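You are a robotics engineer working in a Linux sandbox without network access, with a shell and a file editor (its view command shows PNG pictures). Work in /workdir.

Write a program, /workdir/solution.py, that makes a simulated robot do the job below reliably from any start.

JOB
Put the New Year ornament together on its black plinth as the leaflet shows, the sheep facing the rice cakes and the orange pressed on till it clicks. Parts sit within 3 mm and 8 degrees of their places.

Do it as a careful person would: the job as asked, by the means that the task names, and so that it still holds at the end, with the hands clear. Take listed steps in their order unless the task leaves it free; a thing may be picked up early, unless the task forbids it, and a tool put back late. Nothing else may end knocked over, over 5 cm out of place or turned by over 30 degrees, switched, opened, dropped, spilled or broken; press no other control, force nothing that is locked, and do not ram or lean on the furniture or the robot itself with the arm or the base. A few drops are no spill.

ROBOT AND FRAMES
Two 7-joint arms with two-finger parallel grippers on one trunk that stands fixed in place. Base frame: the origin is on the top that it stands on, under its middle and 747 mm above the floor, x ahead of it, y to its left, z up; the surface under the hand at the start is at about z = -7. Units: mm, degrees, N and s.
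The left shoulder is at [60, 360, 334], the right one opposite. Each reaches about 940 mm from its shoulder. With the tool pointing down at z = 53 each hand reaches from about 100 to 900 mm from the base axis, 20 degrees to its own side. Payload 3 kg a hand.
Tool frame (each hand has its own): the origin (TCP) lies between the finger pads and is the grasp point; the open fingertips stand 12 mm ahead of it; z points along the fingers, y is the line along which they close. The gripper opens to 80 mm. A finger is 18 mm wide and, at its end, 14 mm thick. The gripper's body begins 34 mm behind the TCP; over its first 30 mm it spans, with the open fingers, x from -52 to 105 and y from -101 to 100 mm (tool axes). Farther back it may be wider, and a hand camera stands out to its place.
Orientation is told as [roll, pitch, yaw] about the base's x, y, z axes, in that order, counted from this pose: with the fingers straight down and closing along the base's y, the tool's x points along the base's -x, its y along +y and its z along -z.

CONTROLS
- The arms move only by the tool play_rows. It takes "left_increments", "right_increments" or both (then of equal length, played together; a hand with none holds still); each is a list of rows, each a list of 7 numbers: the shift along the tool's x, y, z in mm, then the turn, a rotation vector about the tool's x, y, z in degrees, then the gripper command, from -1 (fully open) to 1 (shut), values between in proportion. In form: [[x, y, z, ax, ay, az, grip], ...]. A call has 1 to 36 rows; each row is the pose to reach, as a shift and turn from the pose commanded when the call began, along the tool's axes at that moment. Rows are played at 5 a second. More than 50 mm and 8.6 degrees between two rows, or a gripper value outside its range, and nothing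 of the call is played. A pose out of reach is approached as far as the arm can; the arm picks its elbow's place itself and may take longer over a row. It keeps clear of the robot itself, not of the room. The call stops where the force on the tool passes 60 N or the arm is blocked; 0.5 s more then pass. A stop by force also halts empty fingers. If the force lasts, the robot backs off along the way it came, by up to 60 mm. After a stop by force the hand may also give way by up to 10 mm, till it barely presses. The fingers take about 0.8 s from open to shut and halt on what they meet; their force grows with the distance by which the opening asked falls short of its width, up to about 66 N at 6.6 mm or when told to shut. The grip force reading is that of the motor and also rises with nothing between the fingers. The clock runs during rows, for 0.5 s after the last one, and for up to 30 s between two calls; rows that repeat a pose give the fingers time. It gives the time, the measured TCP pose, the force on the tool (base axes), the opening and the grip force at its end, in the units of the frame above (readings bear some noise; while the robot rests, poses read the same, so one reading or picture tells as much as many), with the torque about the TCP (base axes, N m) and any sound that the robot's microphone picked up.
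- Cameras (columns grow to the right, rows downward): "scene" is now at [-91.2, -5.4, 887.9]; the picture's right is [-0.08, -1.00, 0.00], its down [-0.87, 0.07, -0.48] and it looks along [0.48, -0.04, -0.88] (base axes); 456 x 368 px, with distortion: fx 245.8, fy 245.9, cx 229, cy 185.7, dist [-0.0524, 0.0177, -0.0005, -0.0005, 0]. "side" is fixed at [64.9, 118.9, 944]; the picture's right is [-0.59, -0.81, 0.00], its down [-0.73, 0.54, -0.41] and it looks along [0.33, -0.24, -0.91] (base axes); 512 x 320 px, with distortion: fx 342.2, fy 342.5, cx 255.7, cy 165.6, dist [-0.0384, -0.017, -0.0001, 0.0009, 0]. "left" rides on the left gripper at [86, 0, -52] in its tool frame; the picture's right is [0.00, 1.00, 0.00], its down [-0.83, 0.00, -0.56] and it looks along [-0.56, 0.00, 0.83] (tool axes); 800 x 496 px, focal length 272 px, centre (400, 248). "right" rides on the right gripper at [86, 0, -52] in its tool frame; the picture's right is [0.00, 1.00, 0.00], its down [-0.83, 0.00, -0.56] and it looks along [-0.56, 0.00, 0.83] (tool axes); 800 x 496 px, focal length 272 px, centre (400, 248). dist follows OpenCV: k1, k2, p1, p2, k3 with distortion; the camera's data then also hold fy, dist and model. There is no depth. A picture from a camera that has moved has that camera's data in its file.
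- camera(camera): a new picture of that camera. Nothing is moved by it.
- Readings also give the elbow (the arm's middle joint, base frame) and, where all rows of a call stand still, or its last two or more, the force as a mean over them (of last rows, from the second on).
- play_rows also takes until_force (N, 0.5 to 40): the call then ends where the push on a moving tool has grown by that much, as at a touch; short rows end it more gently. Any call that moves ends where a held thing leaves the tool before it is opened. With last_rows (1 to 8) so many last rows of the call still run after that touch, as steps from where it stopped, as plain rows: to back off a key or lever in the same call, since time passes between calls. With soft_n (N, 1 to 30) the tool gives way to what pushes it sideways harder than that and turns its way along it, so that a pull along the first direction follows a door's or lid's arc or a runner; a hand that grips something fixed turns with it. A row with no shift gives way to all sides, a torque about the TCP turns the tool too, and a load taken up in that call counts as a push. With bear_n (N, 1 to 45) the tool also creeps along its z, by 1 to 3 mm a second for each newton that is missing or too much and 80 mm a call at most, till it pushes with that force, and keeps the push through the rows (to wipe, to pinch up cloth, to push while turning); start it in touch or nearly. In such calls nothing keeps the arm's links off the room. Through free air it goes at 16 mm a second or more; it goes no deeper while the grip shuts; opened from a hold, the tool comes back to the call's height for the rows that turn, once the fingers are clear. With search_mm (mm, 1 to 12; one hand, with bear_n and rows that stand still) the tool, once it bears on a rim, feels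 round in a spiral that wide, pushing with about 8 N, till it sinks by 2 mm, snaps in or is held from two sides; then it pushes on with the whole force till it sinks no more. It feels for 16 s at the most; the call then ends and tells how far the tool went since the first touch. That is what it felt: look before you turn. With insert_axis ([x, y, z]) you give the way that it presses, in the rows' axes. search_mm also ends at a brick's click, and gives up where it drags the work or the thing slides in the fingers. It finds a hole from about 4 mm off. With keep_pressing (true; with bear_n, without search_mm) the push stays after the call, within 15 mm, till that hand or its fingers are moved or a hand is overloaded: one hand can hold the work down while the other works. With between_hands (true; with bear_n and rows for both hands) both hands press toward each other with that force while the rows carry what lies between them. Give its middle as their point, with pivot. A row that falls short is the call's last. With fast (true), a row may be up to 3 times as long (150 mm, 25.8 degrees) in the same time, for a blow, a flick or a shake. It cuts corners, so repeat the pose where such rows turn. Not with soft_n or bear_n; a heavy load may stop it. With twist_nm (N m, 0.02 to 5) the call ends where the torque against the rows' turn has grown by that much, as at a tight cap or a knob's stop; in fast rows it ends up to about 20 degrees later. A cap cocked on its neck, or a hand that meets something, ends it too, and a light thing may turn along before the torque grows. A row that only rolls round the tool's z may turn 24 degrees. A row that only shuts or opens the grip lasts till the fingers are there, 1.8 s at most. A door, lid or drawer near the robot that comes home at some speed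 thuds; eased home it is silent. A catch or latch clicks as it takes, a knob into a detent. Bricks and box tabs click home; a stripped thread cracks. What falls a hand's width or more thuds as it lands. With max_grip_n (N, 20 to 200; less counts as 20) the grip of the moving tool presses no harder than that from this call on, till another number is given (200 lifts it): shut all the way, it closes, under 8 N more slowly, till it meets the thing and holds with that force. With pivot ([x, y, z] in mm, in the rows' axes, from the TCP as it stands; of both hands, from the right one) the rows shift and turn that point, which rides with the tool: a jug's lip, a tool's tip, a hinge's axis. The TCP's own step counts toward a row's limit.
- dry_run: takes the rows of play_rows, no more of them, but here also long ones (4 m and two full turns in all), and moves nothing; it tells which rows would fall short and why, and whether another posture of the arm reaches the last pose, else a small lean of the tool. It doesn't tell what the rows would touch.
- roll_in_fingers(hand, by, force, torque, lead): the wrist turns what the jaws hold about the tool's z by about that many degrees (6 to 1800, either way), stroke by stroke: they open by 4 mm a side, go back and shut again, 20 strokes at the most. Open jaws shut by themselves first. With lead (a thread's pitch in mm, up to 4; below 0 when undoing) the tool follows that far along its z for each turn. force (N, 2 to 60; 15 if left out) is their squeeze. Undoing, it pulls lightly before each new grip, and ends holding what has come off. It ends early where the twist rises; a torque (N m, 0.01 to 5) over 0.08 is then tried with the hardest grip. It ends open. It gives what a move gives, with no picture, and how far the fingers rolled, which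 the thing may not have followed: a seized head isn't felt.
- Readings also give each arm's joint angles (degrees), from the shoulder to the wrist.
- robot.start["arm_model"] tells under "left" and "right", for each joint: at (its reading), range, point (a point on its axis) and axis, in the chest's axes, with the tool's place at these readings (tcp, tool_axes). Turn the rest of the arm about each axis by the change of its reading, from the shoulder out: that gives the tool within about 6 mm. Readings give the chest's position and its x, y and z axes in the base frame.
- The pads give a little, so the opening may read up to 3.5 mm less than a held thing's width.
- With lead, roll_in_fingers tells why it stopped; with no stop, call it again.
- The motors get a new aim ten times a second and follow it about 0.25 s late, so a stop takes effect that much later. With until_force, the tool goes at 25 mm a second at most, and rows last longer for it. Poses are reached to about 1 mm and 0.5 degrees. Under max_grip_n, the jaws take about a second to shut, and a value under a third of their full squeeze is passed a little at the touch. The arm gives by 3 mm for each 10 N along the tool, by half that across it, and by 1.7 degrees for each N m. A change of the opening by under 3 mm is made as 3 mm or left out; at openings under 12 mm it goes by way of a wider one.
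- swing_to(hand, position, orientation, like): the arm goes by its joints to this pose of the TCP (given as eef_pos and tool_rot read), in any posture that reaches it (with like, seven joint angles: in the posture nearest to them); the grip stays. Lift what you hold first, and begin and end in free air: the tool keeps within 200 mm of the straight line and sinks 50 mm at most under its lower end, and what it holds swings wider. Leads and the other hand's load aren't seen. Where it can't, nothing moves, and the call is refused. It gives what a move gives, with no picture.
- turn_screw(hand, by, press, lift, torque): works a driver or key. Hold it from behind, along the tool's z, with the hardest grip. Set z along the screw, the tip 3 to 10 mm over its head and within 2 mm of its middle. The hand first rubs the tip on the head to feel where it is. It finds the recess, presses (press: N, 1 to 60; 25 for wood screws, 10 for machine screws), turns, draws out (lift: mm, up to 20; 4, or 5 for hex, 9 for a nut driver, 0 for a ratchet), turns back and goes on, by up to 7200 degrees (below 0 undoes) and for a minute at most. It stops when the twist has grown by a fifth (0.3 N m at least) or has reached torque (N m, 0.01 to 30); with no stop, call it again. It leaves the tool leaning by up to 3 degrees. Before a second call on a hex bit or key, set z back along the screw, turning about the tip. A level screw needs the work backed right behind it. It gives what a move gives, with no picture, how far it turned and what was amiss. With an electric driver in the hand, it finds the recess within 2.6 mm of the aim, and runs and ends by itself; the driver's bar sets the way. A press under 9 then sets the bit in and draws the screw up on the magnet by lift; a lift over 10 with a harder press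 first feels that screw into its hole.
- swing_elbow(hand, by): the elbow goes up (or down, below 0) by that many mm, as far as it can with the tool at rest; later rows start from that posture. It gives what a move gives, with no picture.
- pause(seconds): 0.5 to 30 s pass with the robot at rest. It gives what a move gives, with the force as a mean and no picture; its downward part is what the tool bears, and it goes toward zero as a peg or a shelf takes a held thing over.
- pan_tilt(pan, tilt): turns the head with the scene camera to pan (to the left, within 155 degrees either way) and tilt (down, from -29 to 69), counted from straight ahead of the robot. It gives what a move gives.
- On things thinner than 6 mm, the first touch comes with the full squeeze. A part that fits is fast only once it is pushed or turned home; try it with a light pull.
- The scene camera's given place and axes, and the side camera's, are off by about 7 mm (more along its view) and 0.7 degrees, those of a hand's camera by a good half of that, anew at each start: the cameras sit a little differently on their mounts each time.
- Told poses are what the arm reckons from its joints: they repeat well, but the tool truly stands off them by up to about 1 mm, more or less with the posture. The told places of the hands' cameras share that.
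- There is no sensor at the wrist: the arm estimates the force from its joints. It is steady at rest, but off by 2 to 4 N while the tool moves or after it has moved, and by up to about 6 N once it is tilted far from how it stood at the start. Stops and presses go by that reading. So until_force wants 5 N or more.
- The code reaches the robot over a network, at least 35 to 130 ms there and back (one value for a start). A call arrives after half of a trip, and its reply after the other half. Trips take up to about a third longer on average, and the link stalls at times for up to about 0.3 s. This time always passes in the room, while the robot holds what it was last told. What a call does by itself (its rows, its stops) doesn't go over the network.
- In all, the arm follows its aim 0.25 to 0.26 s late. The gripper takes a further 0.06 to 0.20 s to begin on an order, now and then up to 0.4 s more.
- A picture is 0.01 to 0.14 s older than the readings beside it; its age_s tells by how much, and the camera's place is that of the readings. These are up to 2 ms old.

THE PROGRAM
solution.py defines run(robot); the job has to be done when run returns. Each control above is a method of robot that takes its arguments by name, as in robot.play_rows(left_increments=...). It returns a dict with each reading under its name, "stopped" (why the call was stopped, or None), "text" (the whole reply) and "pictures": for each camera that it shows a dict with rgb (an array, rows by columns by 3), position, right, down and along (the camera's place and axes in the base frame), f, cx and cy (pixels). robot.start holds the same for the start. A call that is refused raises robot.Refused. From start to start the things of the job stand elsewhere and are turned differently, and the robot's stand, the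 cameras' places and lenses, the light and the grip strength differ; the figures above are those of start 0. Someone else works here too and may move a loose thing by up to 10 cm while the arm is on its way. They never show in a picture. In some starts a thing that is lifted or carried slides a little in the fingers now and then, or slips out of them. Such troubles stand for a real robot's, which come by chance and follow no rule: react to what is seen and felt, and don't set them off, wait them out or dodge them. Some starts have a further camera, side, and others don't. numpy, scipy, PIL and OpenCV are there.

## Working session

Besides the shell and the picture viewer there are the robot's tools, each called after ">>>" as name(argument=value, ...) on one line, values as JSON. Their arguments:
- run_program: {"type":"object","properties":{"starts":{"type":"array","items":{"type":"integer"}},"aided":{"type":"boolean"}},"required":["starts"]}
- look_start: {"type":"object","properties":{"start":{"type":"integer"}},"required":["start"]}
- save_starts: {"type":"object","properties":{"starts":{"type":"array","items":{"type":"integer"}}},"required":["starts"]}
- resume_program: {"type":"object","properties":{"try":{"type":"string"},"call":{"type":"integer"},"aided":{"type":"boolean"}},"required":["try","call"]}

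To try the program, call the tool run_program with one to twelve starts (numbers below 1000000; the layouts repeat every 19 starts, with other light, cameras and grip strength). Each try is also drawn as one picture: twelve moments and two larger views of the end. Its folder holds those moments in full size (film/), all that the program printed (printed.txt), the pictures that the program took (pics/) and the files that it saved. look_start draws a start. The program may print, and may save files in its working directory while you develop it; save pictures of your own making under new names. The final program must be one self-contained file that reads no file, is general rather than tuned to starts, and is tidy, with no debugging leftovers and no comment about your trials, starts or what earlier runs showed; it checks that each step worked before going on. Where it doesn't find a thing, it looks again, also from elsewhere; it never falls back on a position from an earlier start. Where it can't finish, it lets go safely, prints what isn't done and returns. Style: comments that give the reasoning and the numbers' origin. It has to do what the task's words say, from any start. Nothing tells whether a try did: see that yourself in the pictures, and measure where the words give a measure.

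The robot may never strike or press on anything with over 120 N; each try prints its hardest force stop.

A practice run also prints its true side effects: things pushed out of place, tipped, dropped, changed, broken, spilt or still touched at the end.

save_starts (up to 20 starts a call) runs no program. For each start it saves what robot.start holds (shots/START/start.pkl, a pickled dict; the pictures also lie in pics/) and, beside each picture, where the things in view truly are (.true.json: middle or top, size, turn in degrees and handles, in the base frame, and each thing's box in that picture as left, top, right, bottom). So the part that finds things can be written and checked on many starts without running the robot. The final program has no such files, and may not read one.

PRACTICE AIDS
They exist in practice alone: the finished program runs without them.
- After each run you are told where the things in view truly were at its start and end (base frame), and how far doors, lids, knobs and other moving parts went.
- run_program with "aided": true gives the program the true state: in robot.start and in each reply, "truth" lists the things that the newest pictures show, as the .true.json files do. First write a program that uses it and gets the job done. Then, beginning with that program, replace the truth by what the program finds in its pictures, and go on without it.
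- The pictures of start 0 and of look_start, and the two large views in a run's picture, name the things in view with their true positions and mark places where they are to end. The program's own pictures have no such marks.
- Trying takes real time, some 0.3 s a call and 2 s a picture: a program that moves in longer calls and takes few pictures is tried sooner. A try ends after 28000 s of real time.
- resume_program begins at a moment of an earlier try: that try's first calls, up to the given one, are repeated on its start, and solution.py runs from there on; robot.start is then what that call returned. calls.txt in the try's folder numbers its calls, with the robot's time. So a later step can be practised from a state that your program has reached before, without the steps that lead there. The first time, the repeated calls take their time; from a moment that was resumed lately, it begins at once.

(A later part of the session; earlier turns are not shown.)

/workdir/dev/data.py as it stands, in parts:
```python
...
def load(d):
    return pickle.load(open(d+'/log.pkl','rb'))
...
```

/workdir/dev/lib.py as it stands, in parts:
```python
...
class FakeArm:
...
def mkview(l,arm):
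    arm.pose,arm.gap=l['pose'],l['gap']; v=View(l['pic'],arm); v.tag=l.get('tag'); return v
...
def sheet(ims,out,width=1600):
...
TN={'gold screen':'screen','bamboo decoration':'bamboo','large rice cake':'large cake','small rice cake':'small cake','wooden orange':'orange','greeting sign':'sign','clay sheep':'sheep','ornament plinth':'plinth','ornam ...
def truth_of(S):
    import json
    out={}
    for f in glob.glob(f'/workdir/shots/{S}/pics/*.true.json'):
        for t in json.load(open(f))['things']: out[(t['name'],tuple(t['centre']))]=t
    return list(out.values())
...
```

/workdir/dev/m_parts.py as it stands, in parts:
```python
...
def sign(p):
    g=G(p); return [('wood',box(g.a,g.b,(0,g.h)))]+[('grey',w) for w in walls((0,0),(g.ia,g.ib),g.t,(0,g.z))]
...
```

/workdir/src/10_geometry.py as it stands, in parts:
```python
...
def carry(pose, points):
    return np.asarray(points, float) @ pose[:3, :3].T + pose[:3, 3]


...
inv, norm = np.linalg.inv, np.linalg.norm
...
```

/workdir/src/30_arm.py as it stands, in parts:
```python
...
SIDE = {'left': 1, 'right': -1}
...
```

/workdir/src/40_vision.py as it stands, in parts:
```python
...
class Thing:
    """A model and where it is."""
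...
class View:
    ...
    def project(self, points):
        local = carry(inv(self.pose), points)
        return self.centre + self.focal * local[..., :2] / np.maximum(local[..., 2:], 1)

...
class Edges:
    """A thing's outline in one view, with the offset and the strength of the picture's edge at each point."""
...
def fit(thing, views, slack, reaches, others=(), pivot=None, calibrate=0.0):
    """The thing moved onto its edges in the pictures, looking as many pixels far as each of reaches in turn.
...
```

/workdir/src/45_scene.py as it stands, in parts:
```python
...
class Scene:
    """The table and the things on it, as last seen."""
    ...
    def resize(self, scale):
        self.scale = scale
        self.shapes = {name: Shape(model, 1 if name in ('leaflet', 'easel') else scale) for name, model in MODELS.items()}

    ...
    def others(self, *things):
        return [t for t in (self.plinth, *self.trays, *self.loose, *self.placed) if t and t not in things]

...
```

```bash
cd /workdir && cut -c1-260 runs/009_start0/trace.txt | head -150
```

```text
   0    0  > survey
   8    0    = look_at left (370, 200) -> view0 
  11    0    = look_at left (370, -30) -> view1 
  11    1    = find leaflet map -> (0.45, leaflet[590.4 -48.5  -9.1  -0.7  -0.7 -83.1]) 
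  11    1    > calibrate left (view0, view1)
  11    5      = find plinth map -> (0.60, plinth[347.9 -91.8  -4.8   0.7  -0.    7.3]) 
  14    5      = look_at left [348.  -92.4  45.4] -> view2 
  18    6      = look_at left [348.  -92.4  45.4] -> view3 
  23    6      = look_at left [348.  -92.4  45.4] -> view4 
  28    6      = look_at left [348.  -92.4  45.4] -> view5 
  28    8    < calibrate -> ([6], plinth[352.  -96.7  -7.1   0.4   0.    7.6]) [-2.84  1.7   8.05 -0.23 -0.46 -0.25]
  32    8    = look_at left (340, 30) -> view6 
  35    8    = look_at left (400, 200) -> view7 
  38    8    = look_at left (400, 380) -> view8 
  44    8    = look_at right (370, -200) -> view9 
  47    8    = look_at right (370, 30) -> view10 
  47    8    > calibrate right (view9, view10)
  47   12      = find plinth map -> (0.47, plinth[352.6 -94.1  -6.7   0.   -0.    7. ]) 
  50   13      = look_at right [352.6 -94.2  43.5] -> view11 
  54   13      = look_at right [352.6 -94.2  43.5] -> view12 
  59   13      = look_at right [352.6 -94.2  43.5] -> view13 
  64   13      = look_at right [352.6 -94.2  43.5] -> view14 
  64   15    < calibrate -> ([6], plinth[352.2 -97.6  -7.1   0.    0.    7.5]) [-1.6  -0.32  0.02  0.01 -0.18 -0.55]
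  69   15    = look_at right (340, -30) -> view15 
  72   15    = look_at right (400, -200) -> view16 
  75   15    = look_at right (400, -380) -> view17 
  75   18    = find tray map -> (0.73, tray[330.1 148.3  -8.3   0.1  -0.3  99. ]) 
  75   22    = find tray map -> (0.52, tray[ 408.7 -345.1   -8.    -0.    -0.2   98.6]) 
  75   28    = find bamboo map -> (0.62, bamboo[380.8  53.2  -6.5   0.1  -0.1  25.1]) 
  75   30    = find bamboo map -> (0.58, bamboo[ 520.7 -327.2   -7.2   -0.2   -0.4  -45.4]) 
  75   31    = find large cake map -> (0.85, large cake[294.2 104.5  -1.6  -0.1  -0.1   1.5]) 
  75   32    = find small cake map -> (0.77, small cake[ 355.3 -311.6   -1.4   -0.     0.1   -0.7]) 
  75   33    = find orange map -> (0.69, orange[252.7 240.1  -6.3   0.1  -0.    7. ]) 
  75   37    = find sheep map -> (0.57, sheep[ 449.  -216.8   -7.3    0.2   -0.1  -15.1]) 
  75   37    > seek
  75   37  < survey -> None scale 0.943 table -7.1 plinth[352.2 -97.6  -7.1   0.    0.    7.5] sign tray[330.1 148.2  -8.4   0.3   0.1 -80.9] screen tray[ 408.6 -346.2   -8.3    0.     0.   -81. ] sign[382.6 118.9  -1.7   0.2   0.2 -81. ] screen[ 472.3 -354.7 
  75   37  > do screen
  75   37    = pick (left, right) screen[ 472.3 -354.7   -2.6    0.2   -0.2  -81. ] -> Pick(right [  1. -30.   0. 137.   0.  73.  82.] grip[ 0.   0.  99.9  0.  -0.   0.   0. ] w5.7) 
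  75   37    > take screen[ 472.3 -354.7   -2.6    0.2   -0.2  -81. ] Pick(right [  1. -30.   0. 137.   0.  73.  82.] grip[ 0.   0.  99.9  0.  -0.   0.   0. ] w5.7)
  80   37      settle screen (view18) 0.83 [ 0.5  -0.93  0.48 -0.43 -0.13  0.21]
  82   37      play r 8 [-0.   0.  29.7  0.3 -0.1 -0.2  0.5] {'until_force': 8.0} | pos [472.4, -354.7, 98.0] F [-0.1, -1.2, 1.8] gap 19.8 0.0 | None ["right joints allow a turn about the tool's z of: [40.0, -300.0]"]
  82   37      = feel [ 471.7 -355.    97.8  -80.8   -0.2    0.1    0. ] -> 0.77 
  83   37      play r 2 [ 0.  0.  0.  0.  0. -0.  1.] {} | pos [472.3, -354.7, 97.9] F [-0.3, -1.1, 2.0] gap 5.6 65.9 | None ["right joints allow a turn about the tool's z of: [40.0, -300.0]"]
  85   38    = watch_held right view19 -> 0.51 [ 0.38 -0.23 99.43 -0.07 -0.16 -0.25  0.  ]
  85   38    > insert right screen
  88   38      = bring right ([ 345.5  -47.1   11.7 -172.5    0.     0.     0. ]) -> [ 345.5  -47.1   11.7 -172.5    0.     0.     0. ] 
  89   38      = watch_held right view20 -> 0.54 [ 0.08  0.29 99.83 -0.03 -0.08  0.1   0.  ]
  89   38      = watch_plinth right view20 -> 0.68 plinth[352.  -97.9  -7.4  -0.1   0.    7.5]
  91   38      = watch_held right view21 -> 0.53 [ 0.1  -0.2  99.85 -0.03 -0.1   0.03  0.  ]
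  91   38      = watch_plinth right view21 -> 0.68 plinth[352.2 -97.7  -7.4  -0.1   0.    7.5]
  94   38      play r 5 [-0.6  0.5 16.3 -0.4  0.1  0.2  1. ] {'until_force': 6} | pos [345.7, -46.8, 111.1] F [-1.5, -1.5, 0.8] gap 5.6 66.1 | stopped in row 5 (right hand): the force on the tool changed by as much as was asked; the commanded pose now lies on 
  94   38      = feel [345.7 -47.1 108.2   7.5  -0.2   0.    0. ] 6 -> 2.92 
  95   38      play r 2 [0.  0.  0.  0.  0.  0.  0.6] {} | pos [345.7, -46.8, 111.0] F [-1.4, -1.4, 0.9] gap 14.6 0.0 | None ["right joints allow a turn about the tool's z of: [80.0, -290.0]"]
  97   38      = watch_plinth right view22 -> 0.64 plinth[352.1 -97.8  -7.4  -0.2   0.    7.5]
  97   38      settle screen (view22) 0.09 [ 0.09  0.08  0.   -0.13 -0.    0.14]
  97   38  > do bamboo
  97   39    = pick (left, right) bamboo[380.8  53.2  -6.5   0.1  -0.1  25.1] -> Pick(left [ 44. -30.   0. 137.   0.  73. -51.] grip[   1.2   -0.7   57.  -120.    -0.    -0.     0. ] w18.3) 
  97   39    > take bamboo[380.8  53.2  -6.5   0.1  -0.1  25.1] Pick(left [ 44. -30.   0. 137.   0.  73. -51.] grip[   1.2   -0.7   57.  -120.    -0.    -0.     0. ] w18.3)
 103   39      settle bamboo (view23) 0.63 [-0.2   0.34 -0.43  0.03  0.14  0.96]
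 105   39      play l 8 [ 0.  -0.1 29.5  0.2  0.1  0.3  0.2] {'until_force': 8.0} | pos [382.7, 53.7, 50.8] F [2.6, -0.1, 1.6] gap 31.9 0.0 | None ["left joints allow a turn about the tool's z of: [200.0, -210.0]"]
 105   39      = feel [381.9  53.3  50.1 -93.9   0.1   0.1  -0. ] -> 1.13 
 106   39      play l 2 [0. 0. 0. 0. 0. 0. 1.] {} | pos [382.6, 53.8, 50.6] F [2.3, 0.1, 1.6] gap 16.7 66.0 | None ["left joints allow a turn about the tool's z of: [200.0, -210.0]"]
 108   39    = watch_held left view24 -> 0.68 [   1.2    -0.71   57.05 -120.35    0.36   -1.35    0.  ]
 108   39    > insert left bamboo
 111   39      = bring left ([271.3 -83.7  11.4 165.6 179.5 -10.8   0. ]) -> [271.3 -83.7  11.4 165.6 179.5 -10.8   0. ] 
 112   39      = watch_held left view25 -> 0.67 [   1.17   -0.66   56.85 -120.51    0.47   -1.56    0.  ]
 112   40      = watch_plinth left view25 -> 0.57 plinth[352.2 -96.6  -6.9   0.1   0.1   7.6]
 114   40      = watch_held left view26 -> 0.67 [   1.12   -0.81   56.76 -120.88    0.37   -1.69    0.  ]
 114   40      = watch_plinth left view26 -> 0.57 plinth[352.  -96.6  -7.    0.2   0.2   7.6]
 117   40      play l 4 [-1.  -0.7 13.1  0.4 -0.1  0.   1. ] {'until_force': 6} | pos [273.1, -83.2, 69.6] F [3.1, 0.1, 2.5] gap 16.7 66.2 | stopped in row 4 (left hand): the force on the tool changed by as much as was asked; the commanded pose now lies on the
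 117   40      = feel [ 272.7  -83.5   65.9 -113.3    0.8   -1.4    0. ] 6 -> 3.69 
 118   40      play l 2 [-0.  -0.   0.   0.  -0.   0.   0.4] {} | pos [273.1, -83.2, 69.5] F [3.1, -0.1, 1.7] gap 25.7 0.1 | None ["left joints allow a turn about the tool's z of: [200.0, -200.0]"]
 120   40      = watch_plinth left view27 -> 0.60 plinth[352.2 -96.4  -7.    0.2   0.1   7.6]
 120   40      settle bamboo (view27) 0.65 [-0.01  0.23 -0.21 -0.02 -0.   -0.74]
 120   40  > do bamboo
 120   41    = pick (left, right) bamboo[ 520.7 -327.2   -7.2   -0.2   -0.4  -45.4] -> Pick(right [ -1. -30.   0. 137.   0.  73. 105.] grip[ -0.2  -2.5  56.8 -60.   13.    7.5  -0. ] w18.3) 
 120   41    > take bamboo[ 520.7 -327.2   -7.2   -0.2   -0.4  -45.4] Pick(right [ -1. -30.   0. 137.   0.  73. 105.] grip[ -0.2  -2.5  56.8 -60.   13.    7.5  -0. ] w18.3)
 127   41      settle bamboo (view28) 0.64 [-0.13 -0.95 -0.06 -0.25  0.11  4.73]
 129   41      play r 8 [-1.3 -1.1 29.8  0.3 -0.2 -0.1  0.2] {'until_force': 8.0} | pos [517.1, -329.9, 49.4] F [0.2, -0.8, 2.1] gap 32.5 0.1 | None ["right joints allow a turn about the tool's z of: [60.0, -350.0]"]
 129   41      = feel [ 518.1 -329.1   49.5 -100.6   14.3   -2.8    0. ] -> 1.28 
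 130   41      play r 2 [ 0.  0.  0.  0. -0.  0.  1.] {} | pos [517.1, -329.9, 49.5] F [-0.1, -1.1, 2.3] gap 16.4 65.8 | None ["right joints allow a turn about the tool's z of: [60.0, -350.0]"]
 132   41    = watch_held right view29 -> 0.70 [  0.53  -3.13  57.3  -60.15  12.52   7.39  -0.  ]
 132   41    > insert right bamboo
 135   41      = bring right ([ 426.5  -61.8   11.9 -134.6 -160.9  -80.3    0. ]) -> [ 426.5  -61.8   11.9 -134.6 -160.9  -80.3    0. ] 
 136   41      = watch_held right view30 -> 0.72 [  0.58  -3.    56.91 -60.26  12.6    7.46  -0.  ]
 136   41      = watch_plinth right view30 -> 0.62 plinth[352.  -97.5  -6.9   0.3  -0.1   7.4]
 138   41      = watch_held right view31 -> 0.70 [  0.57  -3.26  56.8  -60.37  12.76   7.58  -0.  ]
 138   41      = watch_plinth right view31 -> 0.57 plinth[352.1 -97.2  -7.3   0.6  -0.3   7.5]
 141   41      play r 4 [-4.5  0.1 13.   0.   0.1 -0.1  1. ] {'until_force': 6} | pos [427.7, -66.8, 68.5] F [-1.1, -0.9, 0.1] gap 16.4 66.6 | stopped in row 4 (right hand): the force on the tool changed by as much as was asked; the commanded pose now lies on 
 141   41      = feel [427.1 -66.7  66.1 -52.7  12.3   9.   -0. ] 6 -> 2.50 
 142   41      play r 2 [ 0.  -0.   0.  -0.   0.   0.   0.4] {} | pos [427.7, -66.8, 68.5] F [-1.1, -0.6, -0.1] gap 25.4 0.1 | None ["right joints allow a turn about the tool's z of: [60.0, -330.0]"]
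 144   42      = watch_plinth right view32 -> 0.66 plinth[352.1 -97.   -6.6   0.4  -0.1   7.4]
 144   42      settle bamboo (view32) 0.56 [ 0.23 -0.13 -0.39 -0.47 -0.15 -0.86]
 144   42  > do large cake
 144   57    = pick (left, right) large cake[294.2 104.5  -1.6  -0.1  -0.1   1.5] -> Pick(right [ 63. -30.   0. 137.   0.  73. -88.] grip[ -0.   -0.   19.3 150.    0.   -0.    0. ] w52.8) 
 144   57    > take large cake[294.2 104.5  -1.6  -0.1  -0.1   1.5] Pick(right [ 63. -30.   0. 137.   0.  73. -88.] grip[ -0.   -0.   19.3 150.    0.   -0.    0. ] w52.8)
 150   57      settle large cake (view33) 0.68 [ 0.22 -0.23  0.05  0.04  0.04 -0.26]
 152   57      play r 8 [-0.2 -0.6 30.7  0.   0.1 -0.2 -0.7] {'until_force': 8.0} | pos [294.1, 104.1, 17.2] F [-1.9, -0.4, 3.7] gap 67.0 0.1 | None ["right joints allow a turn about the tool's z of: [250.0, -160.0]"]
 152   57      = feel [294.4 104.2  17.8 151.2  -0.   -0.    0. ] -> 0.69 
 153   57      play r 2 [ 0.  0.  0.  0.  0. -0.  1.] {} | pos [294.1, 104.1, 17.2] F [-2.2, -0.3, 3.9] gap 51.1 66.5 | None ["right joints allow a turn about the tool's z of: [250.0, -160.0]"]
 155   57    = watch_held right view34 -> 0.55 [ -0.42   0.32  18.25 149.86  -0.17  -0.68   0.  ]
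 155   57    > insert right large cake
 158   57      = bring right [24] -> [ 353.5 -108.6   42.3 -136.8 -179.    14.7    0. ] 
 159   58      = watch_held right view35 -> 0.73 [ -0.25   0.31  18.3  150.27  -0.11  -0.72   0.  ]
 159   58      = watch_plinth right view35 -> 0.72 plinth[352.1 -97.3  -7.1   0.1   0.    7.5]
 161   58      = watch_held right view36 -> 0.66 [ -0.56   0.18  18.48 150.71  -0.17  -0.77   0.  ]
 161   58      = watch_plinth right view36 -> 0.72 plinth[352.1 -97.5  -7.1  -0.1   0.    7.5]
 164   58      play r 14 [-0.9  0.2 54.3  0.2 -0.1 -0.1  1. ] {'until_force': 6} | pos [353.2, -107.7, 75.3] F [0.6, 0.8, 0.8] gap 51.1 66.1 | stopped in row 11 (right hand): the force on the tool changed by as much as was asked; the commanded pose now lies on
 164   58      = feel [ 353.5 -108.1   57.4   98.3   -0.8   -0.3    0. ] 6 -> 17.91 
 165   58      play r 2 [ 0.  0.  0. -0.  0. -0.  1.] {'bear_n': 10, 'search_mm': 3, 'insert_axis': [-0.008726535498373933, 0.008726203218641756, 0.9999238475781955]} | pos [355.9, -110.5, 60.5] F [0.6, 0.2, 0.3] gap 51.1 66.0 | stopped in row 2 (right hand): 
 166   58      play r 2 [ 0.   0.   0.   0.   0.  -0.  -0.5] {} | pos [355.9, -110.5, 60.3] F [1.0, 0.2, 0.5] gap 60.1 0.0 | None ["right joints allow a turn about the tool's z of: [220.0, -200.0]"]
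 168   58      = watch_plinth right view37 -> 0.13 plinth[352.1 -97.5  -7.1  -0.1   0.    7.5]
 168   58      settle large cake (view37) 0.26 [-0.3   0.06 -0.52 -0.03 -0.02  3.4 ]
 168   58  > do small cake
 168   65    = pick (left, right) small cake[ 355.3 -311.6   -1.4   -0.     0.1   -0.7] -> Pick(left [ 66. -30.   0. 137.   0.  73.  21.] grip[  0.    0.   16.5 -45.    0.    0.   -0. ] w41.4) 
 168   65    > take small cake[ 355.3 -311.6   -1.4   -0.     0.1   -0.7] Pick(left [ 66. -30.   0. 137.   0.  73.  21.] grip[  0.    0.   16.5 -45.    0.    0.   -0. ] w41.4)
 175   65      settle small cake (view38) 0.73 [-0.59  0.45 -0.48  0.04  0.01 -1.65]
 177   65      play l 8 [ 0.3  0.7 30.7 -0.4 -0.   0.3 -0.4] {'until_force': 8.0} | pos [354.6, -311.6, 14.6] F [1.8, 0.1, 3.4] gap 55.5 0.1 | None ["left joints allow a turn about the tool's z of: [250.0, -120.0]"]
 177   65      = feel [ 354.7 -311.1   14.6  -47.3    0.     0.1   -0. ] -> 0.52 
 178   65      play l 2 [ 0. -0.  0.  0. -0.  0.  1.] {} | pos [354.6, -311.5, 14.3] F [2.3, -0.4, 2.3] gap 39.7 65.8 | None ["left joints allow a turn about the tool's z of: [250.0, -120.0]"]
 180   65    = watch_held left view39 -> 0.46 [ -0.27   0.08  16.06 -45.28   0.31   0.71  -0.  ]
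 180   65    > insert left small cake
 182   66      = bring left [24] -> [ 353.7 -108.6   63.6  165.   170.4  -57.7    0. ] 
 183   66      = watch_held left view40 -> 0.03 [ -0.35   0.01  16.01 -45.27  -0.13   0.39   0.  ]
 183   66      = watch_plinth left view40 -> 0.59 plinth[353.8 -98.7  -6.8   0.1   0.1   7.7]
 185   66      = watch_held left view41 -> 0.05 [ -0.2   -0.05  16.15 -45.16   0.13   0.58  -0.  ]
 185   66      = watch_plinth left view41 -> 0.59 plinth[353.9 -98.6  -6.8   0.4   0.1   7.8]
 188   66      play l 9 [-0.7  0.1 32.3 -0.2  0.1  0.1  1. ] {'until_force': 6} | pos [355.1, -110.6, 84.5] F [1.9, -0.5, 2.0] gap 39.4 66.1 | stopped in row 9 (left hand): the force on the tool changed by as much as was asked; the commanded pose now lies on t
 188   66      = feel [ 355.3 -110.4   77.   -67.3    0.7    0.6   -0. ] 6 -> 7.53 
 189   66      play l 2 [ 0.  0.  0.  0. -0.  0.  1.] {'bear_n': 10, 'search_mm': 3, 'insert_axis': [-0.01396218033914527, 0.0069805797926977015, 0.9998781570901201]} | pos [357.0, -112.7, 83.7] F [5.2, 2.2, 6.4] gap 39.4 65.8 | None ["left joints allow a turn
 190   66      play l 2 [ 0.   0.  -0.  -0.   0.  -0.  -0.2] {} | pos [357.0, -112.8, 83.7] F [1.5, 0.4, -0.3] gap 48.4 0.2 | None ["left joints allow a turn about the tool's z of: [240.0, -160.0]"]
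 192   67      = watch_plinth left view42 -> 0.51 plinth[355.3 -99.8  -6.5   0.3   0.1   7.7]
 192   67      settle small cake (view42) 0.52 [-0.37 -1.06 -0.58  0.03 -0.01  1.09]
 192   67  > do orange
 192   70    = pick (left, right) orange[252.7 240.1  -6.3   0.1  -0.    7. ] -> Pick(right [ 72. -30.   0. 137.   0.  73. -25.] grip[-0.   0.  19.3 90.   0.  -0.   0. ] w28.2) 
 192   70    > take orange[252.7 240.1  -6.3   0.1  -0.    7. ] Pick(right [ 72. -30.   0. 137.   0.  73. -25.] grip[-0.   0.  19.3 90.   0.  -0.   0. ] w28.2)
 199   70      settle orange (view43) 0.72 [ 0.38 -0.17 -0.56  0.22  0.01 -0.58]
 201   70      play r 8 [-0.  -0.2 30.7  0.   0.   0.1 -0.1] {'until_force': 8.0} | pos [252.9, 240.8, 12.7] F [-0.4, -1.1, 0.3] gap 41.9 0.0 | None ["right joints allow a turn about the tool's z of: [170.0, -220.0]"]
 201   70      = feel [253.1 239.9  12.4  96.5   0.4   0.   -0. ] -> 1.01 
 202   70      play r 2 [-0. -0.  0.  0. -0. -0.  1.] {} | pos [252.9, 240.8, 12.8] F [-0.5, -1.3, 0.4] gap 26.0 66.4 | None ["right joints allow a turn about the tool's z of: [170.0, -220.0]"]
 204   70    = watch_held right view44 -> 0.60 [-0.05  0.86 19.6  90.08 -3.98 -0.11  0.  ]
 204   70    > insert right orange
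 207   71      = bring right [24] -> [ 357.  -111.5   82.  -134.3 -160.5  -80.7    0. ] 
 208   71      = watch_held right view45 -> 0.46 [ 0.19  1.02 19.67 90.31 -4.74  0.05  0.  ]
 208   71      = watch_plinth right view45 -> 0.68 plinth[ 355.7 -101.7   -6.9    0.1    0.1    7.4]
 210   71      = watch_held right view46 -> 0.54 [-0.04  1.01 19.77 90.44 -4.7   0.04  0.  ]
 210   72      = watch_plinth right view46 -> 0.69 plinth[ 355.9 -101.6   -7.2   -0.1    0.     7.4]
 213   72      play r 4 [-1.3  0.1 14.2  0.3 -0.2  0.   1. ] {'until_force': 6} | pos [357.5, -111.2, 103.2] F [-2.6, 2.7, 4.6] gap 26.0 65.4 | stopped in row 4 (right hand): the force on the tool changed by as much as was asked; the commanded pose now lies on
 213   72      = feel [ 357.2 -111.7   98.2   97.9   -4.7   -0.5    0. ] 6 -> 5.06 
 214   72      play r 5 [-0.9  0.3 17.   0.1  0.2  0.   1. ] {'until_force': 30} | pos [357.3, -111.7, 101.1] F [-1.4, -0.2, 3.4] gap 26.0 66.2 | stopped in row 5 (right hand): the force on the tool changed by as much as was asked; the commanded pose now lies 
```

View /workdir/runs/009_start0/film.png

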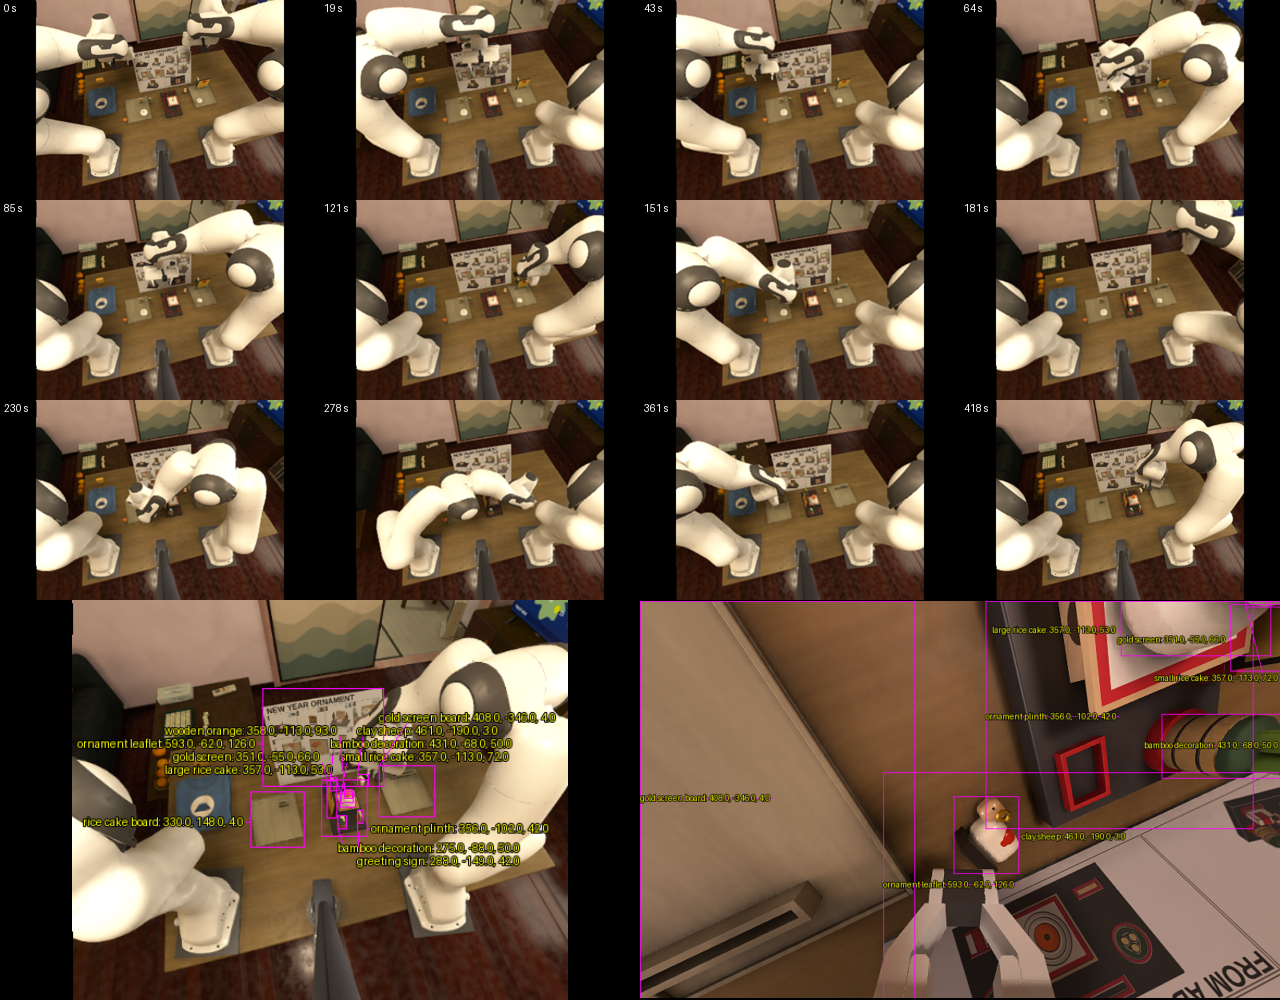

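```bash
cd /workdir
grep -E "^ *(165|189|213|214|164) " runs/009_start0/trace.txt | grep play | cut -c60-900; tail -n +151 runs/009_start0/trace.txt | cut -c1-330 | grep -v '^ *File\|^    ' | head -50; sed -n '163,166p;213,215p' runs/009_start0/calls.txt | cut -c1-300
```

```text
 ] {'until_force': 6} | pos [353.2, -107.7, 75.3] F [0.6, 0.8, 0.8] gap 51.1 66.1 | stopped in row 11 (right hand): the force on the tool changed by as much as was asked; the commanded pose now lies on the row's line, as far along as the tool got ["right joints allow a turn about the tool's z of: [220.0, -200.0]", "stopped in row 11 (right hand): the force on the tool changed by as much as was asked; the commanded pose now lies on the row's line, as far along as the tool got"]
r_n': 10, 'search_mm': 3, 'insert_axis': [-0.008726535498373933, 0.008726203218641756, 0.9999238475781955]} | pos [355.9, -110.5, 60.5] F [0.6, 0.2, 0.3] gap 51.1 66.0 | stopped in row 2 (right hand): it sank and bears again, or is held from two sides; the commanded pose is now the measured one ["right joints allow a turn about the tool's z of: [220.0, -200.0]", 'the right tool went since the first touch: [2.5, -2.7, -14.4]', 'stopped in row 2 (right hand): it sank and bears again, or is held from two sides; the commanded pose is now the measured one']
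r_n': 10, 'search_mm': 3, 'insert_axis': [-0.01396218033914527, 0.0069805797926977015, 0.9998781570901201]} | pos [357.0, -112.7, 83.7] F [5.2, 2.2, 6.4] gap 39.4 65.8 | None ["left joints allow a turn about the tool's z of: [240.0, -160.0]", 'the left tool went since the first touch: [1.9, -2.1, -0.6]']
] {'until_force': 6} | pos [357.5, -111.2, 103.2] F [-2.6, 2.7, 4.6] gap 26.0 65.4 | stopped in row 4 (right hand): the force on the tool changed by as much as was asked; the commanded pose now lies on the row's line, as far along as the tool got ["right joints allow a turn about the tool's z of: [170.0, -160.0]", "stopped in row 4 (right hand): the force on the tool changed by as much as was asked; the commanded pose now lies on the row's line, as far along as the tool got"]
] {'until_force': 30} | pos [357.3, -111.7, 101.1] F [-1.4, -0.2, 3.4] gap 26.0 66.2 | stopped in row 5 (right hand): the force on the tool changed by as much as was asked; the commanded pose now lies on the row's line, as far along as the tool got ["right joints allow a turn about the tool's z of: [170.0, -160.0]", 'heard: snap', "stopped in row 5 (right hand): the force on the tool changed by as much as was asked; the commanded pose now lies on the row's line, as far along as the tool got"]
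 214   72      = feel [ 357.2 -111.7   86.2   97.9   -4.7   -0.5    0. ] 30 -> 14.93 
 215   72      play r 2 [ 0.   0.   0.   0.  -0.  -0.   0.1] {} | pos [356.8, -112.5, 101.1] F [-0.6, 0.7, -0.3] gap 35.0 0.0 | None ["right joints allow a turn about the tool's z of: [170.0, -160.0]"]
 217   72      = watch_plinth right view47 -> 0.68 plinth[ 356.  -102.3   -7.    -0.1    0.     7.3]
 217   72      settle orange (view47) 0.61 [-0.17  0.49 -0.45  0.22  0.05  0.58]
 217   72  > do sign
 217   73    = pick (left, right) sign[382.6 118.9  -1.7   0.2   0.2 -81. ] -> Pick(left [ 33. -30.   0. 137.   0.  73. -48.] grip[ -1.    0.   55.7  -0.   -0.  -15.    0. ] w5.7) 
 217   73    > take sign[382.6 118.9  -1.7   0.2   0.2 -81. ] Pick(left [ 33. -30.   0. 137.   0.  73. -48.] grip[ -1.    0.   55.7  -0.   -0.  -15.    0. ] w5.7)
 224   73      settle sign (view48) 0.78 [-0.69 -0.17  0.32  0.14  0.07  0.37]
 226   73      play l 8 [ 0.1  0.3 30.   0.2  0.2  0.1  0.5] {'until_force': 8.0} | pos [381.6, 120.4, 54.7] F [2.1, 0.7, 1.4] gap 19.2 0.1 | None ["left joints allow a turn about the tool's z of: [210.0, -230.0]"]
 226   73      = feel [382.1 120.2  54.4 -80.7 -14.4  -2.5   0. ] -> 0.63 
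 227   73      play l 2 [-0.  0.  0. -0. -0.  0.  1.] {} | pos [382.1, 120.4, 54.4] F [2.2, 0.8, 2.1] gap 5.6 65.9 | None ["left joints allow a turn about the tool's z of: [210.0, -230.0]"]
 229   73    = watch_held left view49 -> 0.68 [ -1.19   0.34  55.5    0.11  -0.1  -14.54   0.  ]
 229   73    > insert left sign
 232   73      = bring left ([ 287.9 -149.    12.   142.9  173.8  -46.3    0. ]) -> [ 287.9 -149.    12.   142.9  173.8  -46.3    0. ] 
 233   73      = watch_held left view50 -> 0.80 [  0.08   0.12  55.42   0.11   0.07 -14.86   0.  ]
 233   73      = watch_plinth left view50 -> 0.72 plinth[ 356.  -101.4   -7.2   -0.1   -0.2    7.3]
 235   73      = watch_held left view51 -> 0.81 [  1.01   0.08  55.21  -0.03  -0.07 -15.     0.  ]
 235   73      = watch_plinth left view51 -> 0.67 plinth[ 356.1 -101.2   -7.1   -0.1   -0.2    7.4]
 238   73      play l 5 [ 4.8 -0.1 15.7 -0.3  0.3 -0.   1. ] {'until_force': 6} | pos [289.3, -148.8, 78.6] F [1.6, 1.1, 3.2] gap 5.6 65.8 | stopped in row 3 (left hand): the force on the tool changed by as much as was asked; the commanded pose now lies on the row's line, as far along as the tool got ["left joints allow a turn a
 238   73      = feel [ 288.8 -147.8   63.8    7.4    1.8  -15.     0. ] 6 -> 14.80 
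 239   73      play l 2 [ 0.  0. -0. -0.  0.  0.  1.] {'bear_n': 10, 'search_mm': 3, 'insert_axis': [0.26723837607825685, 0.0067273550248920545, 0.9636069702142183]} | pos [286.6, -148.5, 67.4] F [1.1, 0.9, 1.5] gap 5.6 66.0 | stopped in row 2 (left hand): it sank and bears again, or is held from two sides; the commanded pose is
 240   73      play l 2 [-0.   0.   0.  -0.  -0.  -0.   0.6] {} | pos [286.6, -148.5, 67.3] F [1.3, 0.8, 0.3] gap 14.6 0.0 | None ["left joints allow a turn about the tool's z of: [330.0, -60.0]"]
 242   74      = watch_plinth left view52 -> 0.73 plinth[ 356.4 -101.5   -7.1    0.1   -0.2    7.3]
 242   74      settle sign (view52) 0.78 [-0.54 -0.34  0.65 -0.16  0.05 -0.41]
 242   74  > do sheep
 242   87    = pick (left, right) sheep[ 449.  -216.8   -7.3    0.2   -0.1  -15.1] -> Pick(right [ 13. -30.   0. 137.   0.  73.  27.] grip[ 9.6 -1.9 32.   1.6 11.7 15.1 -0. ] w21.9) 
 242   87    > take sheep[ 449.  -216.8   -7.3    0.2   -0.1  -15.1] Pick(right [ 13. -30.   0. 137.   0.  73.  27.] grip[ 9.6 -1.9 32.   1.6 11.7 15.1 -0. ] w21.9)
 249   88      settle sheep (view53) 0.62 [-0.3   0.02  0.26 -0.1   0.13  0.41]
 251   88      play r 8 [ 0.6  0.4 30.9 -0.   0.3  0.4  0.1] {'until_force': 8.0} | pos [457.7, -221.2, 24.7] F [-0.2, -0.5, 1.2] gap 35.0 0.0 | None ["right joints allow a turn about the tool's z of: [140.0, -270.0]"]
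 251   88      = feel [ 457.5 -221.1   25.   -13.1   15.3   11.7   -0. ] -> 0.36 
 252   88      play r 2 [-0.  0.  0.  0.  0.  0.  1.] {} | pos [458.4, -221.1, 26.8] F [-0.2, 0.7, 6.0] gap 20.1 66.5 | None ["right joints allow a turn about the tool's z of: [140.0, -270.0]"]
 254   88    = watch_held right view54 -> 0.05 [ 9.29 -1.95 32.18  1.01 11.44 15.81 -0.  ]
 254   88    > insert right sheep
 255   88      play r 4 [ 36.2  86.9   4.7   6.2   4.9 -20.3   1. ] {} | pos [456.0, -217.5, 53.6] F [0.0, 0.0, 2.2] gap 0.0 50.3 | stopped in row 1 (right hand): the held thing left the tool; the commanded pose is now the measured one ["right joints allow a turn about the tool's z of: [130.0, -270.0]", 'stopped in row 1 (right 
 255   88      ! bring the right arm did not get through (stopped in row 1 (right hand): the held thing left the tool; the commanded pose is now the measured one)
 255   88      ! insert the right arm did not get through (stopped in row 1 (right hand): the held thing left the tool; the commanded pose is now the measured one)
 255   88    ! do the right arm did not get through (stopped in row 1 (right hand): the held thing left the tool; the commanded pose is now the measured one)
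 255   88  Traceback (most recent call last):
<run_path>.Trouble: the right arm did not get through (stopped in row 1 (right hand): the held thing left the tool; the commanded pose is now the measured one)

163 243.3 s play_rows
164 246.1 s play_rows
165 251.9 s play_rows
166 253.0 s play_rows
213 344.6 s play_rows
214 346.2 s play_rows
215 347.4 s play_rows
```

```bash
cd /workdir && cat >> dev/lib.py <<'E'
def scene_of(st):
    sc=Scene(); sc.table=st['table']; sc.resize(st['scale']); T=lambda d:d and Thing(d[0],sc.shapes[d[0]],d[1].copy())
    sc.leaflet,sc.plinth=T(st['leaflet']),T(st['plinth']); sc.trays,sc.loose,sc.placed=[[*map(T,st[k])] for k in ('trays','loose','placed')]
    return sc
class Run:
    def __init__(s,d):
        s.recs,s.end=pickle.load(open(f'/workdir/runs/{d}/views.pkl','rb')); s.arms={k:FakeArm(k) for k in SIDE}
        for k in SIDE: s.arms[k].mount_error=s.end['mounts'][k]
    def view(s,n):
        r=s.recs[n]; v=mkview({**r,'pic':{**r['pic'],'rgb':cv2.imdecode(r['pic']['rgb'],1)}},s.arms[r['side']]); v.n=n; return v
    def state(s,n): return s.recs[n]['state'] if n<len(s.recs) else s.end
    def scene(s,n): return scene_of(s.state(n))
    def held(s,n,sc,after=True):
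        r=s.recs[n]; h=s.state(n+1)['held'][r['side']][0] if after else None
        h=h or r['held']
        return h and Thing(h[0],sc.shapes[h[0]],r['pose']@h[1])
E
cat > dev/show.py <<'E'
# show.py RUN n [n...] : views with the next state's models drawn; n may be like 12:3 (zoom 3 on the held part) or 12f (full, clean)
exec(open('/workdir/dev/lib.py').read())
R=Run(sys.argv[1]); ims=[]
for a in sys.argv[2:]:
    n=int(a.split(':')[0].rstrip('f')); v=R.view(n); sc=R.scene(n+1); h=R.held(n,sc); things=sc.others()+([h] if h else [])
    z=float(a.split(':')[1]) if ':' in a else 1
    im=np.clip(v.rgb*min(2,245/np.percentile(v.rgb,99)),0,255).astype('u1'); im=cv2.resize(im,None,fx=z,fy=z,interpolation=cv2.INTER_CUBIC)
    if 'f' not in a:
        for t in things:
            for p in (v.project(Edges(t,v,1,[o for o in things if o is not t],2).points)+.5)*z-.5: cv2.circle(im,tuple(np.round(p).astype(int).tolist()),0 if z<3 else 1,(0,255,255),-1)
    if z>1:
        c=(v.project(h.middle if h else carry(v.tool,(0,0,60)))*z).astype(int); w=260; c=np.clip(c,w,(im.shape[1]-w,im.shape[0]-w)); im=im[c[1]-w:c[1]+w,c[0]-w:c[0]+w]
    im=np.ascontiguousarray(im[::-1,::-1]); cv2.putText(im,str(n),(5,20),0,.7,(255,255,0),2); ims.append(im)
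sheet(ims,'/workdir/v/a.png')
E
export OMP_NUM_THREADS=1; python3 dev/show.py 009_start0 21:1.5 22:1.5 36:2 40:2 46:2.5 47:2.5 52:2.5 53:2.5 54:2.5 2>&1 | tail -3
```

```text
(no output)
```

View /workdir/v/a.png

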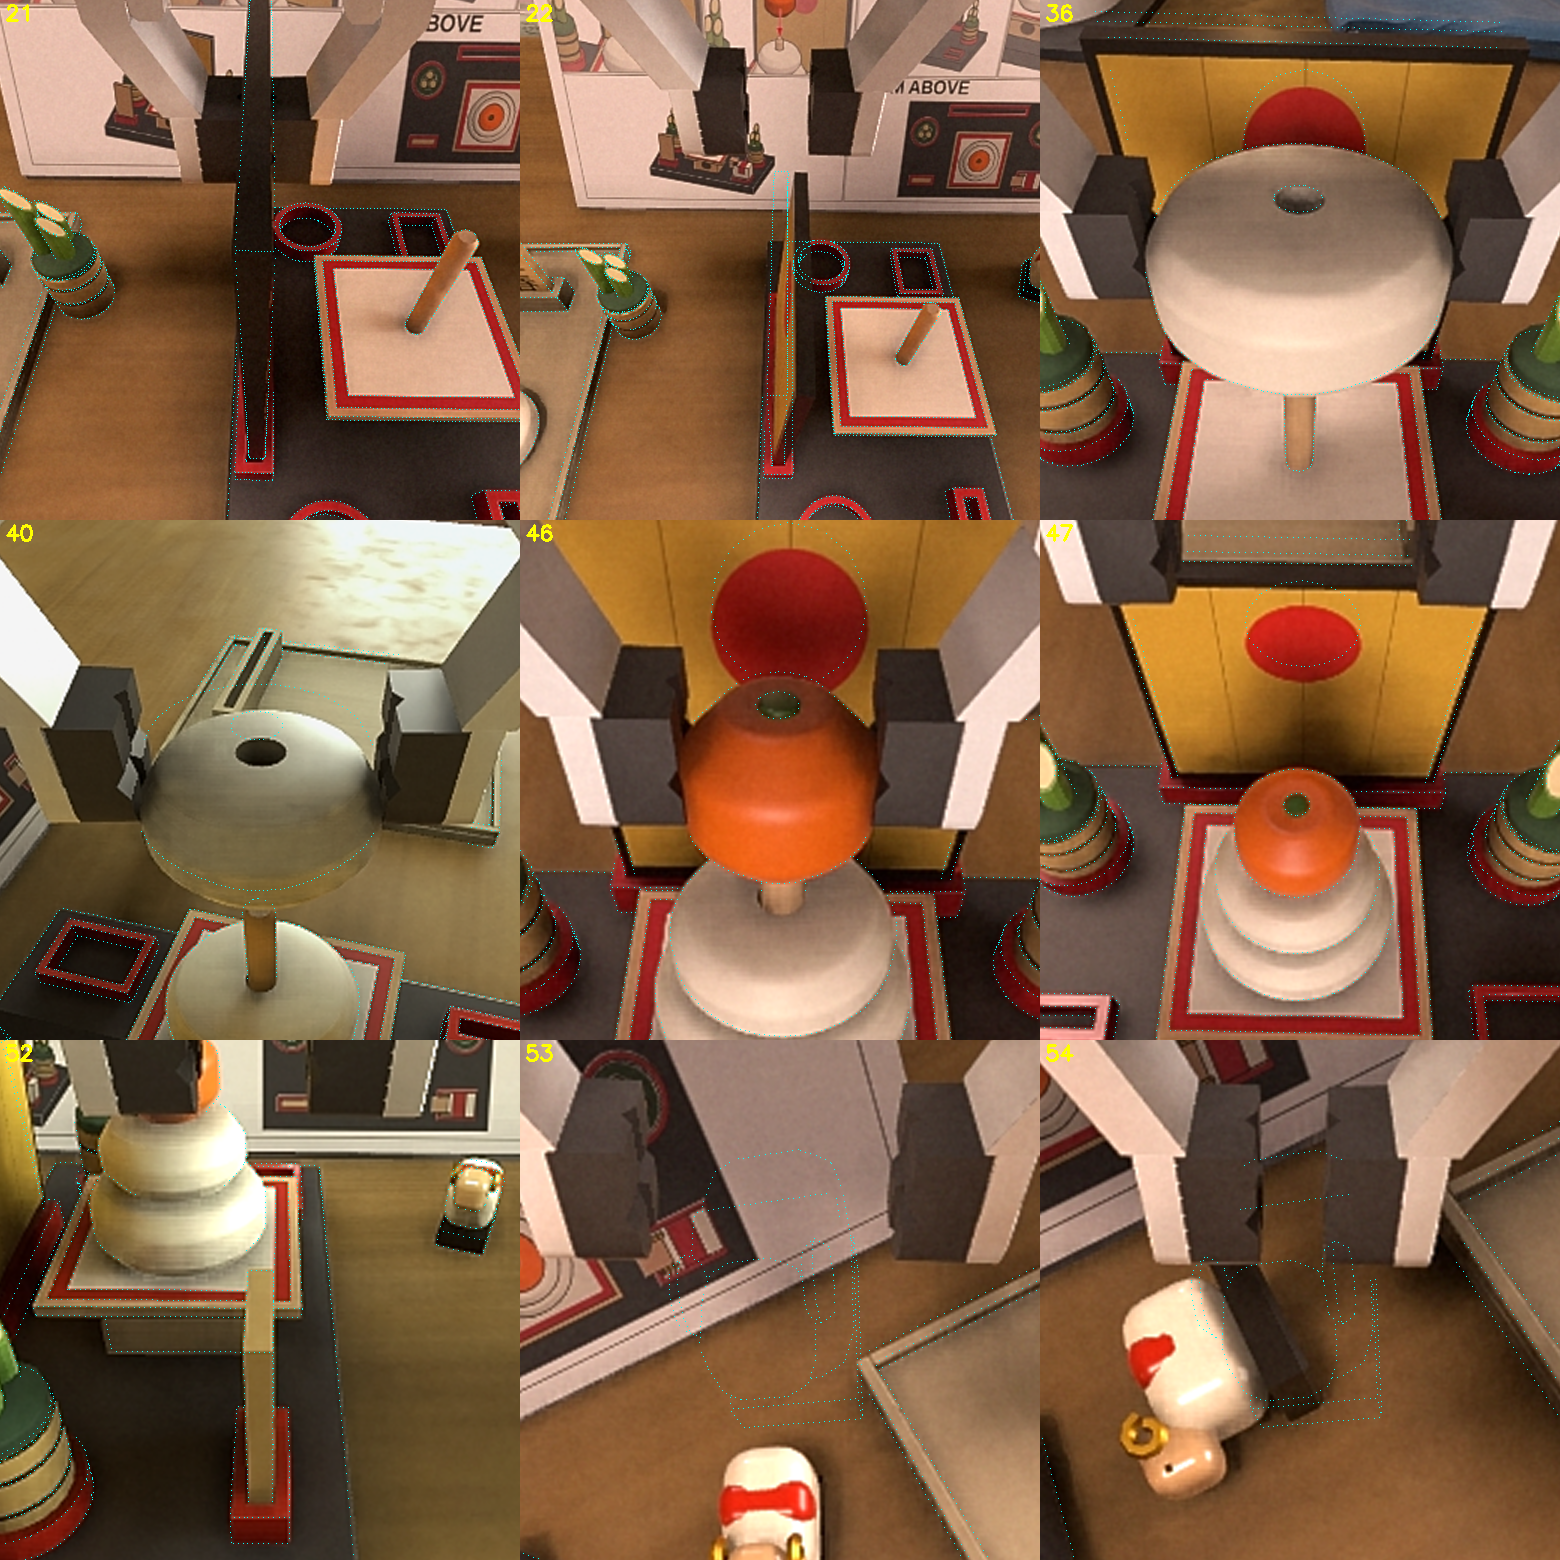

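```bash
cd /workdir
export OMP_NUM_THREADS=1; python3 - <<'E'
exec(open('/workdir/dev/lib.py').read())
from scipy.spatial import Delaunay
for S in list(range(23))+[26,30,33,36,38,39,40,45,58,59]:
    tr=truth_of(S)
    if not tr: continue
    o=[]
    for t in tr:
        if t['name'] not in TN:
            c=np.array(t.get('corners') or [t['centre']]); o.append('%s y>=%d x %d..%d'%(t['name'][-7:],c[:,1].min(),c[:,0].min(),c[:,0].max()))
    if S<19: print(S,o)
    l=[(t['name'],t['tilt']) for t in tr if t.get('tilt') and t['name'] in TN]
    if l: print('   lying',S,l)
# sign/sheep model check on held views
R=Run('009_start0')
for n,name in ((49,'sign'),(50,'sign'),(51,'sign'),(19,'screen'),(21,'screen')):
    v=R.view(n); sc=R.scene(n); r=R.recs[49 if name=='sign' else 19]; h=Thing(name,sc.shapes[name],R.recs[n]['pose']@r['held'][1])
    h=fit(h,[v],(.01,2,.01,.5,.01,1),(5,3,2),sc.others(),v.tool); e=Edges(h,v,4,sc.others()); loc=carry(inv(h.pose),e.points)/sc.scale
    out=collections.defaultdict(list)
    for p,nn,o,s in zip(loc,e.normals,e.offsets,e.strengths):
        top=64 if name=='sign' else 115; hx=14 if name=='sign' else 50
        key=('x%+d'%np.sign(p[0]) if abs(p[0])>hx-.1 else '')+('y%+d'%np.sign(p[1]) if abs(p[1])>2.9 else '')+('top' if p[2]>top-.1 else 'bot' if p[2]<.1 else '')
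        c=v.project(h.middle); 
        if s>.4: out[key].append(o*np.sign(nn[np.abs(nn).argmax()]))
    print(n,name,{k:(len(x),round(float(np.median(x)),2)) for k,x in out.items()})
E
```

```text
0 ['t-shirt y>=306 x 295..543', 'zu soap y>=456 x 611..611']
1 ['t-shirt y>=466 x 246..498', 'zu soap y>=622 x 563..563']
   lying 1 [('bamboo decoration', 90), ('wooden orange', 136)]
2 ['t-shirt y>=291 x 390..622', 'zu soap y>=400 x 703..703']
   lying 2 [('bamboo decoration', 90)]
3 ['zu soap y>=520 x 577..577', 't-shirt y>=391 x 265..501']
4 ['t-shirt y>=299 x 422..671', 'zu soap y>=399 x 742..742']
5 ['zu soap y>=538 x 516..516', 't-shirt y>=360 x 198..462']
6 ['t-shirt y>=385 x 295..542', 'zu soap y>=534 x 610..610']
8 ['t-shirt y>=391 x 472..738']
9 ['zu soap y>=470 x 652..652', 't-shirt y>=357 x 343..566']
10 []
12 ['zu soap y>=521 x 578..578', 't-shirt y>=391 x 266..502']
13 ['t-shirt y>=323 x 351..574', 'zu soap y>=437 x 658..658']
15 ['t-shirt y>=396 x 371..596', 'zu soap y>=508 x 681..681']
16 ['t-shirt y>=431 x 439..704', 'zu soap y>=519 x 764..764']
18 ['zu soap y>=450 x 569..569', 't-shirt y>=283 x 251..509']
   lying 21 [('bamboo decoration', 90)]
   lying 40 [('bamboo decoration', 90)]
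   lying 59 [('bamboo decoration', 90)]
49 sign {'x-1bot': (5, 3.87), 'y-1bot': (13, 0.39), 'x-1y-1': (37, 0.1), 'x+1top': (5, 1.1), 'y+1top': (1, 0.32), 'x+1y-1': (15, 0.01), 'y-1top': (1, 0.31), 'x-1y+1': (47, -0.02), 'x-1top': (6, 0.64), 'x-1y+1top': (1, 0.55)}
50 sign {'x-1bot': (4, 3.57), 'y-1bot': (13, 0.0), 'x-1y-1': (47, 0.13), 'x+1y+1top': (1, 0.42), 'x+1top': (4, 0.45), 'y+1top': (1, 0.07), 'x+1y-1': (22, -0.03), 'y-1top': (1, 0.23), 'x-1y+1': (45, -0.04), 'x-1top': (7, -0.05)}
51 sign {'x-1bot': (5, 3.43), 'y-1bot': (13, 0.02), 'x-1y-1': (47, 0.19), 'x+1top': (5, 0.45), 'y+1top': (1, -0.05), 'x+1y-1': (22, -0.02), 'y-1top': (1, 0.08), 'x-1y+1': (44, -0.02), 'x-1top': (7, -0.02)}
19 screen {'x-1y-1': (43, -0.08), 'y+1top': (7, 0.37), 'y-1top': (10, -0.24), 'x-1y+1': (41, 0.08), 'x-1top': (8, 1.13)}
21 screen {'x-1bot': (3, -2.5), 'x-1y-1': (20, 0.03), 'x+1top': (4, 0.26), 'y+1top': (31, 0.01), 'y-1top': (35, -0.08), 'x-1y+1': (41, -0.01), 'x-1y-1top': (1, -1.08)}
```

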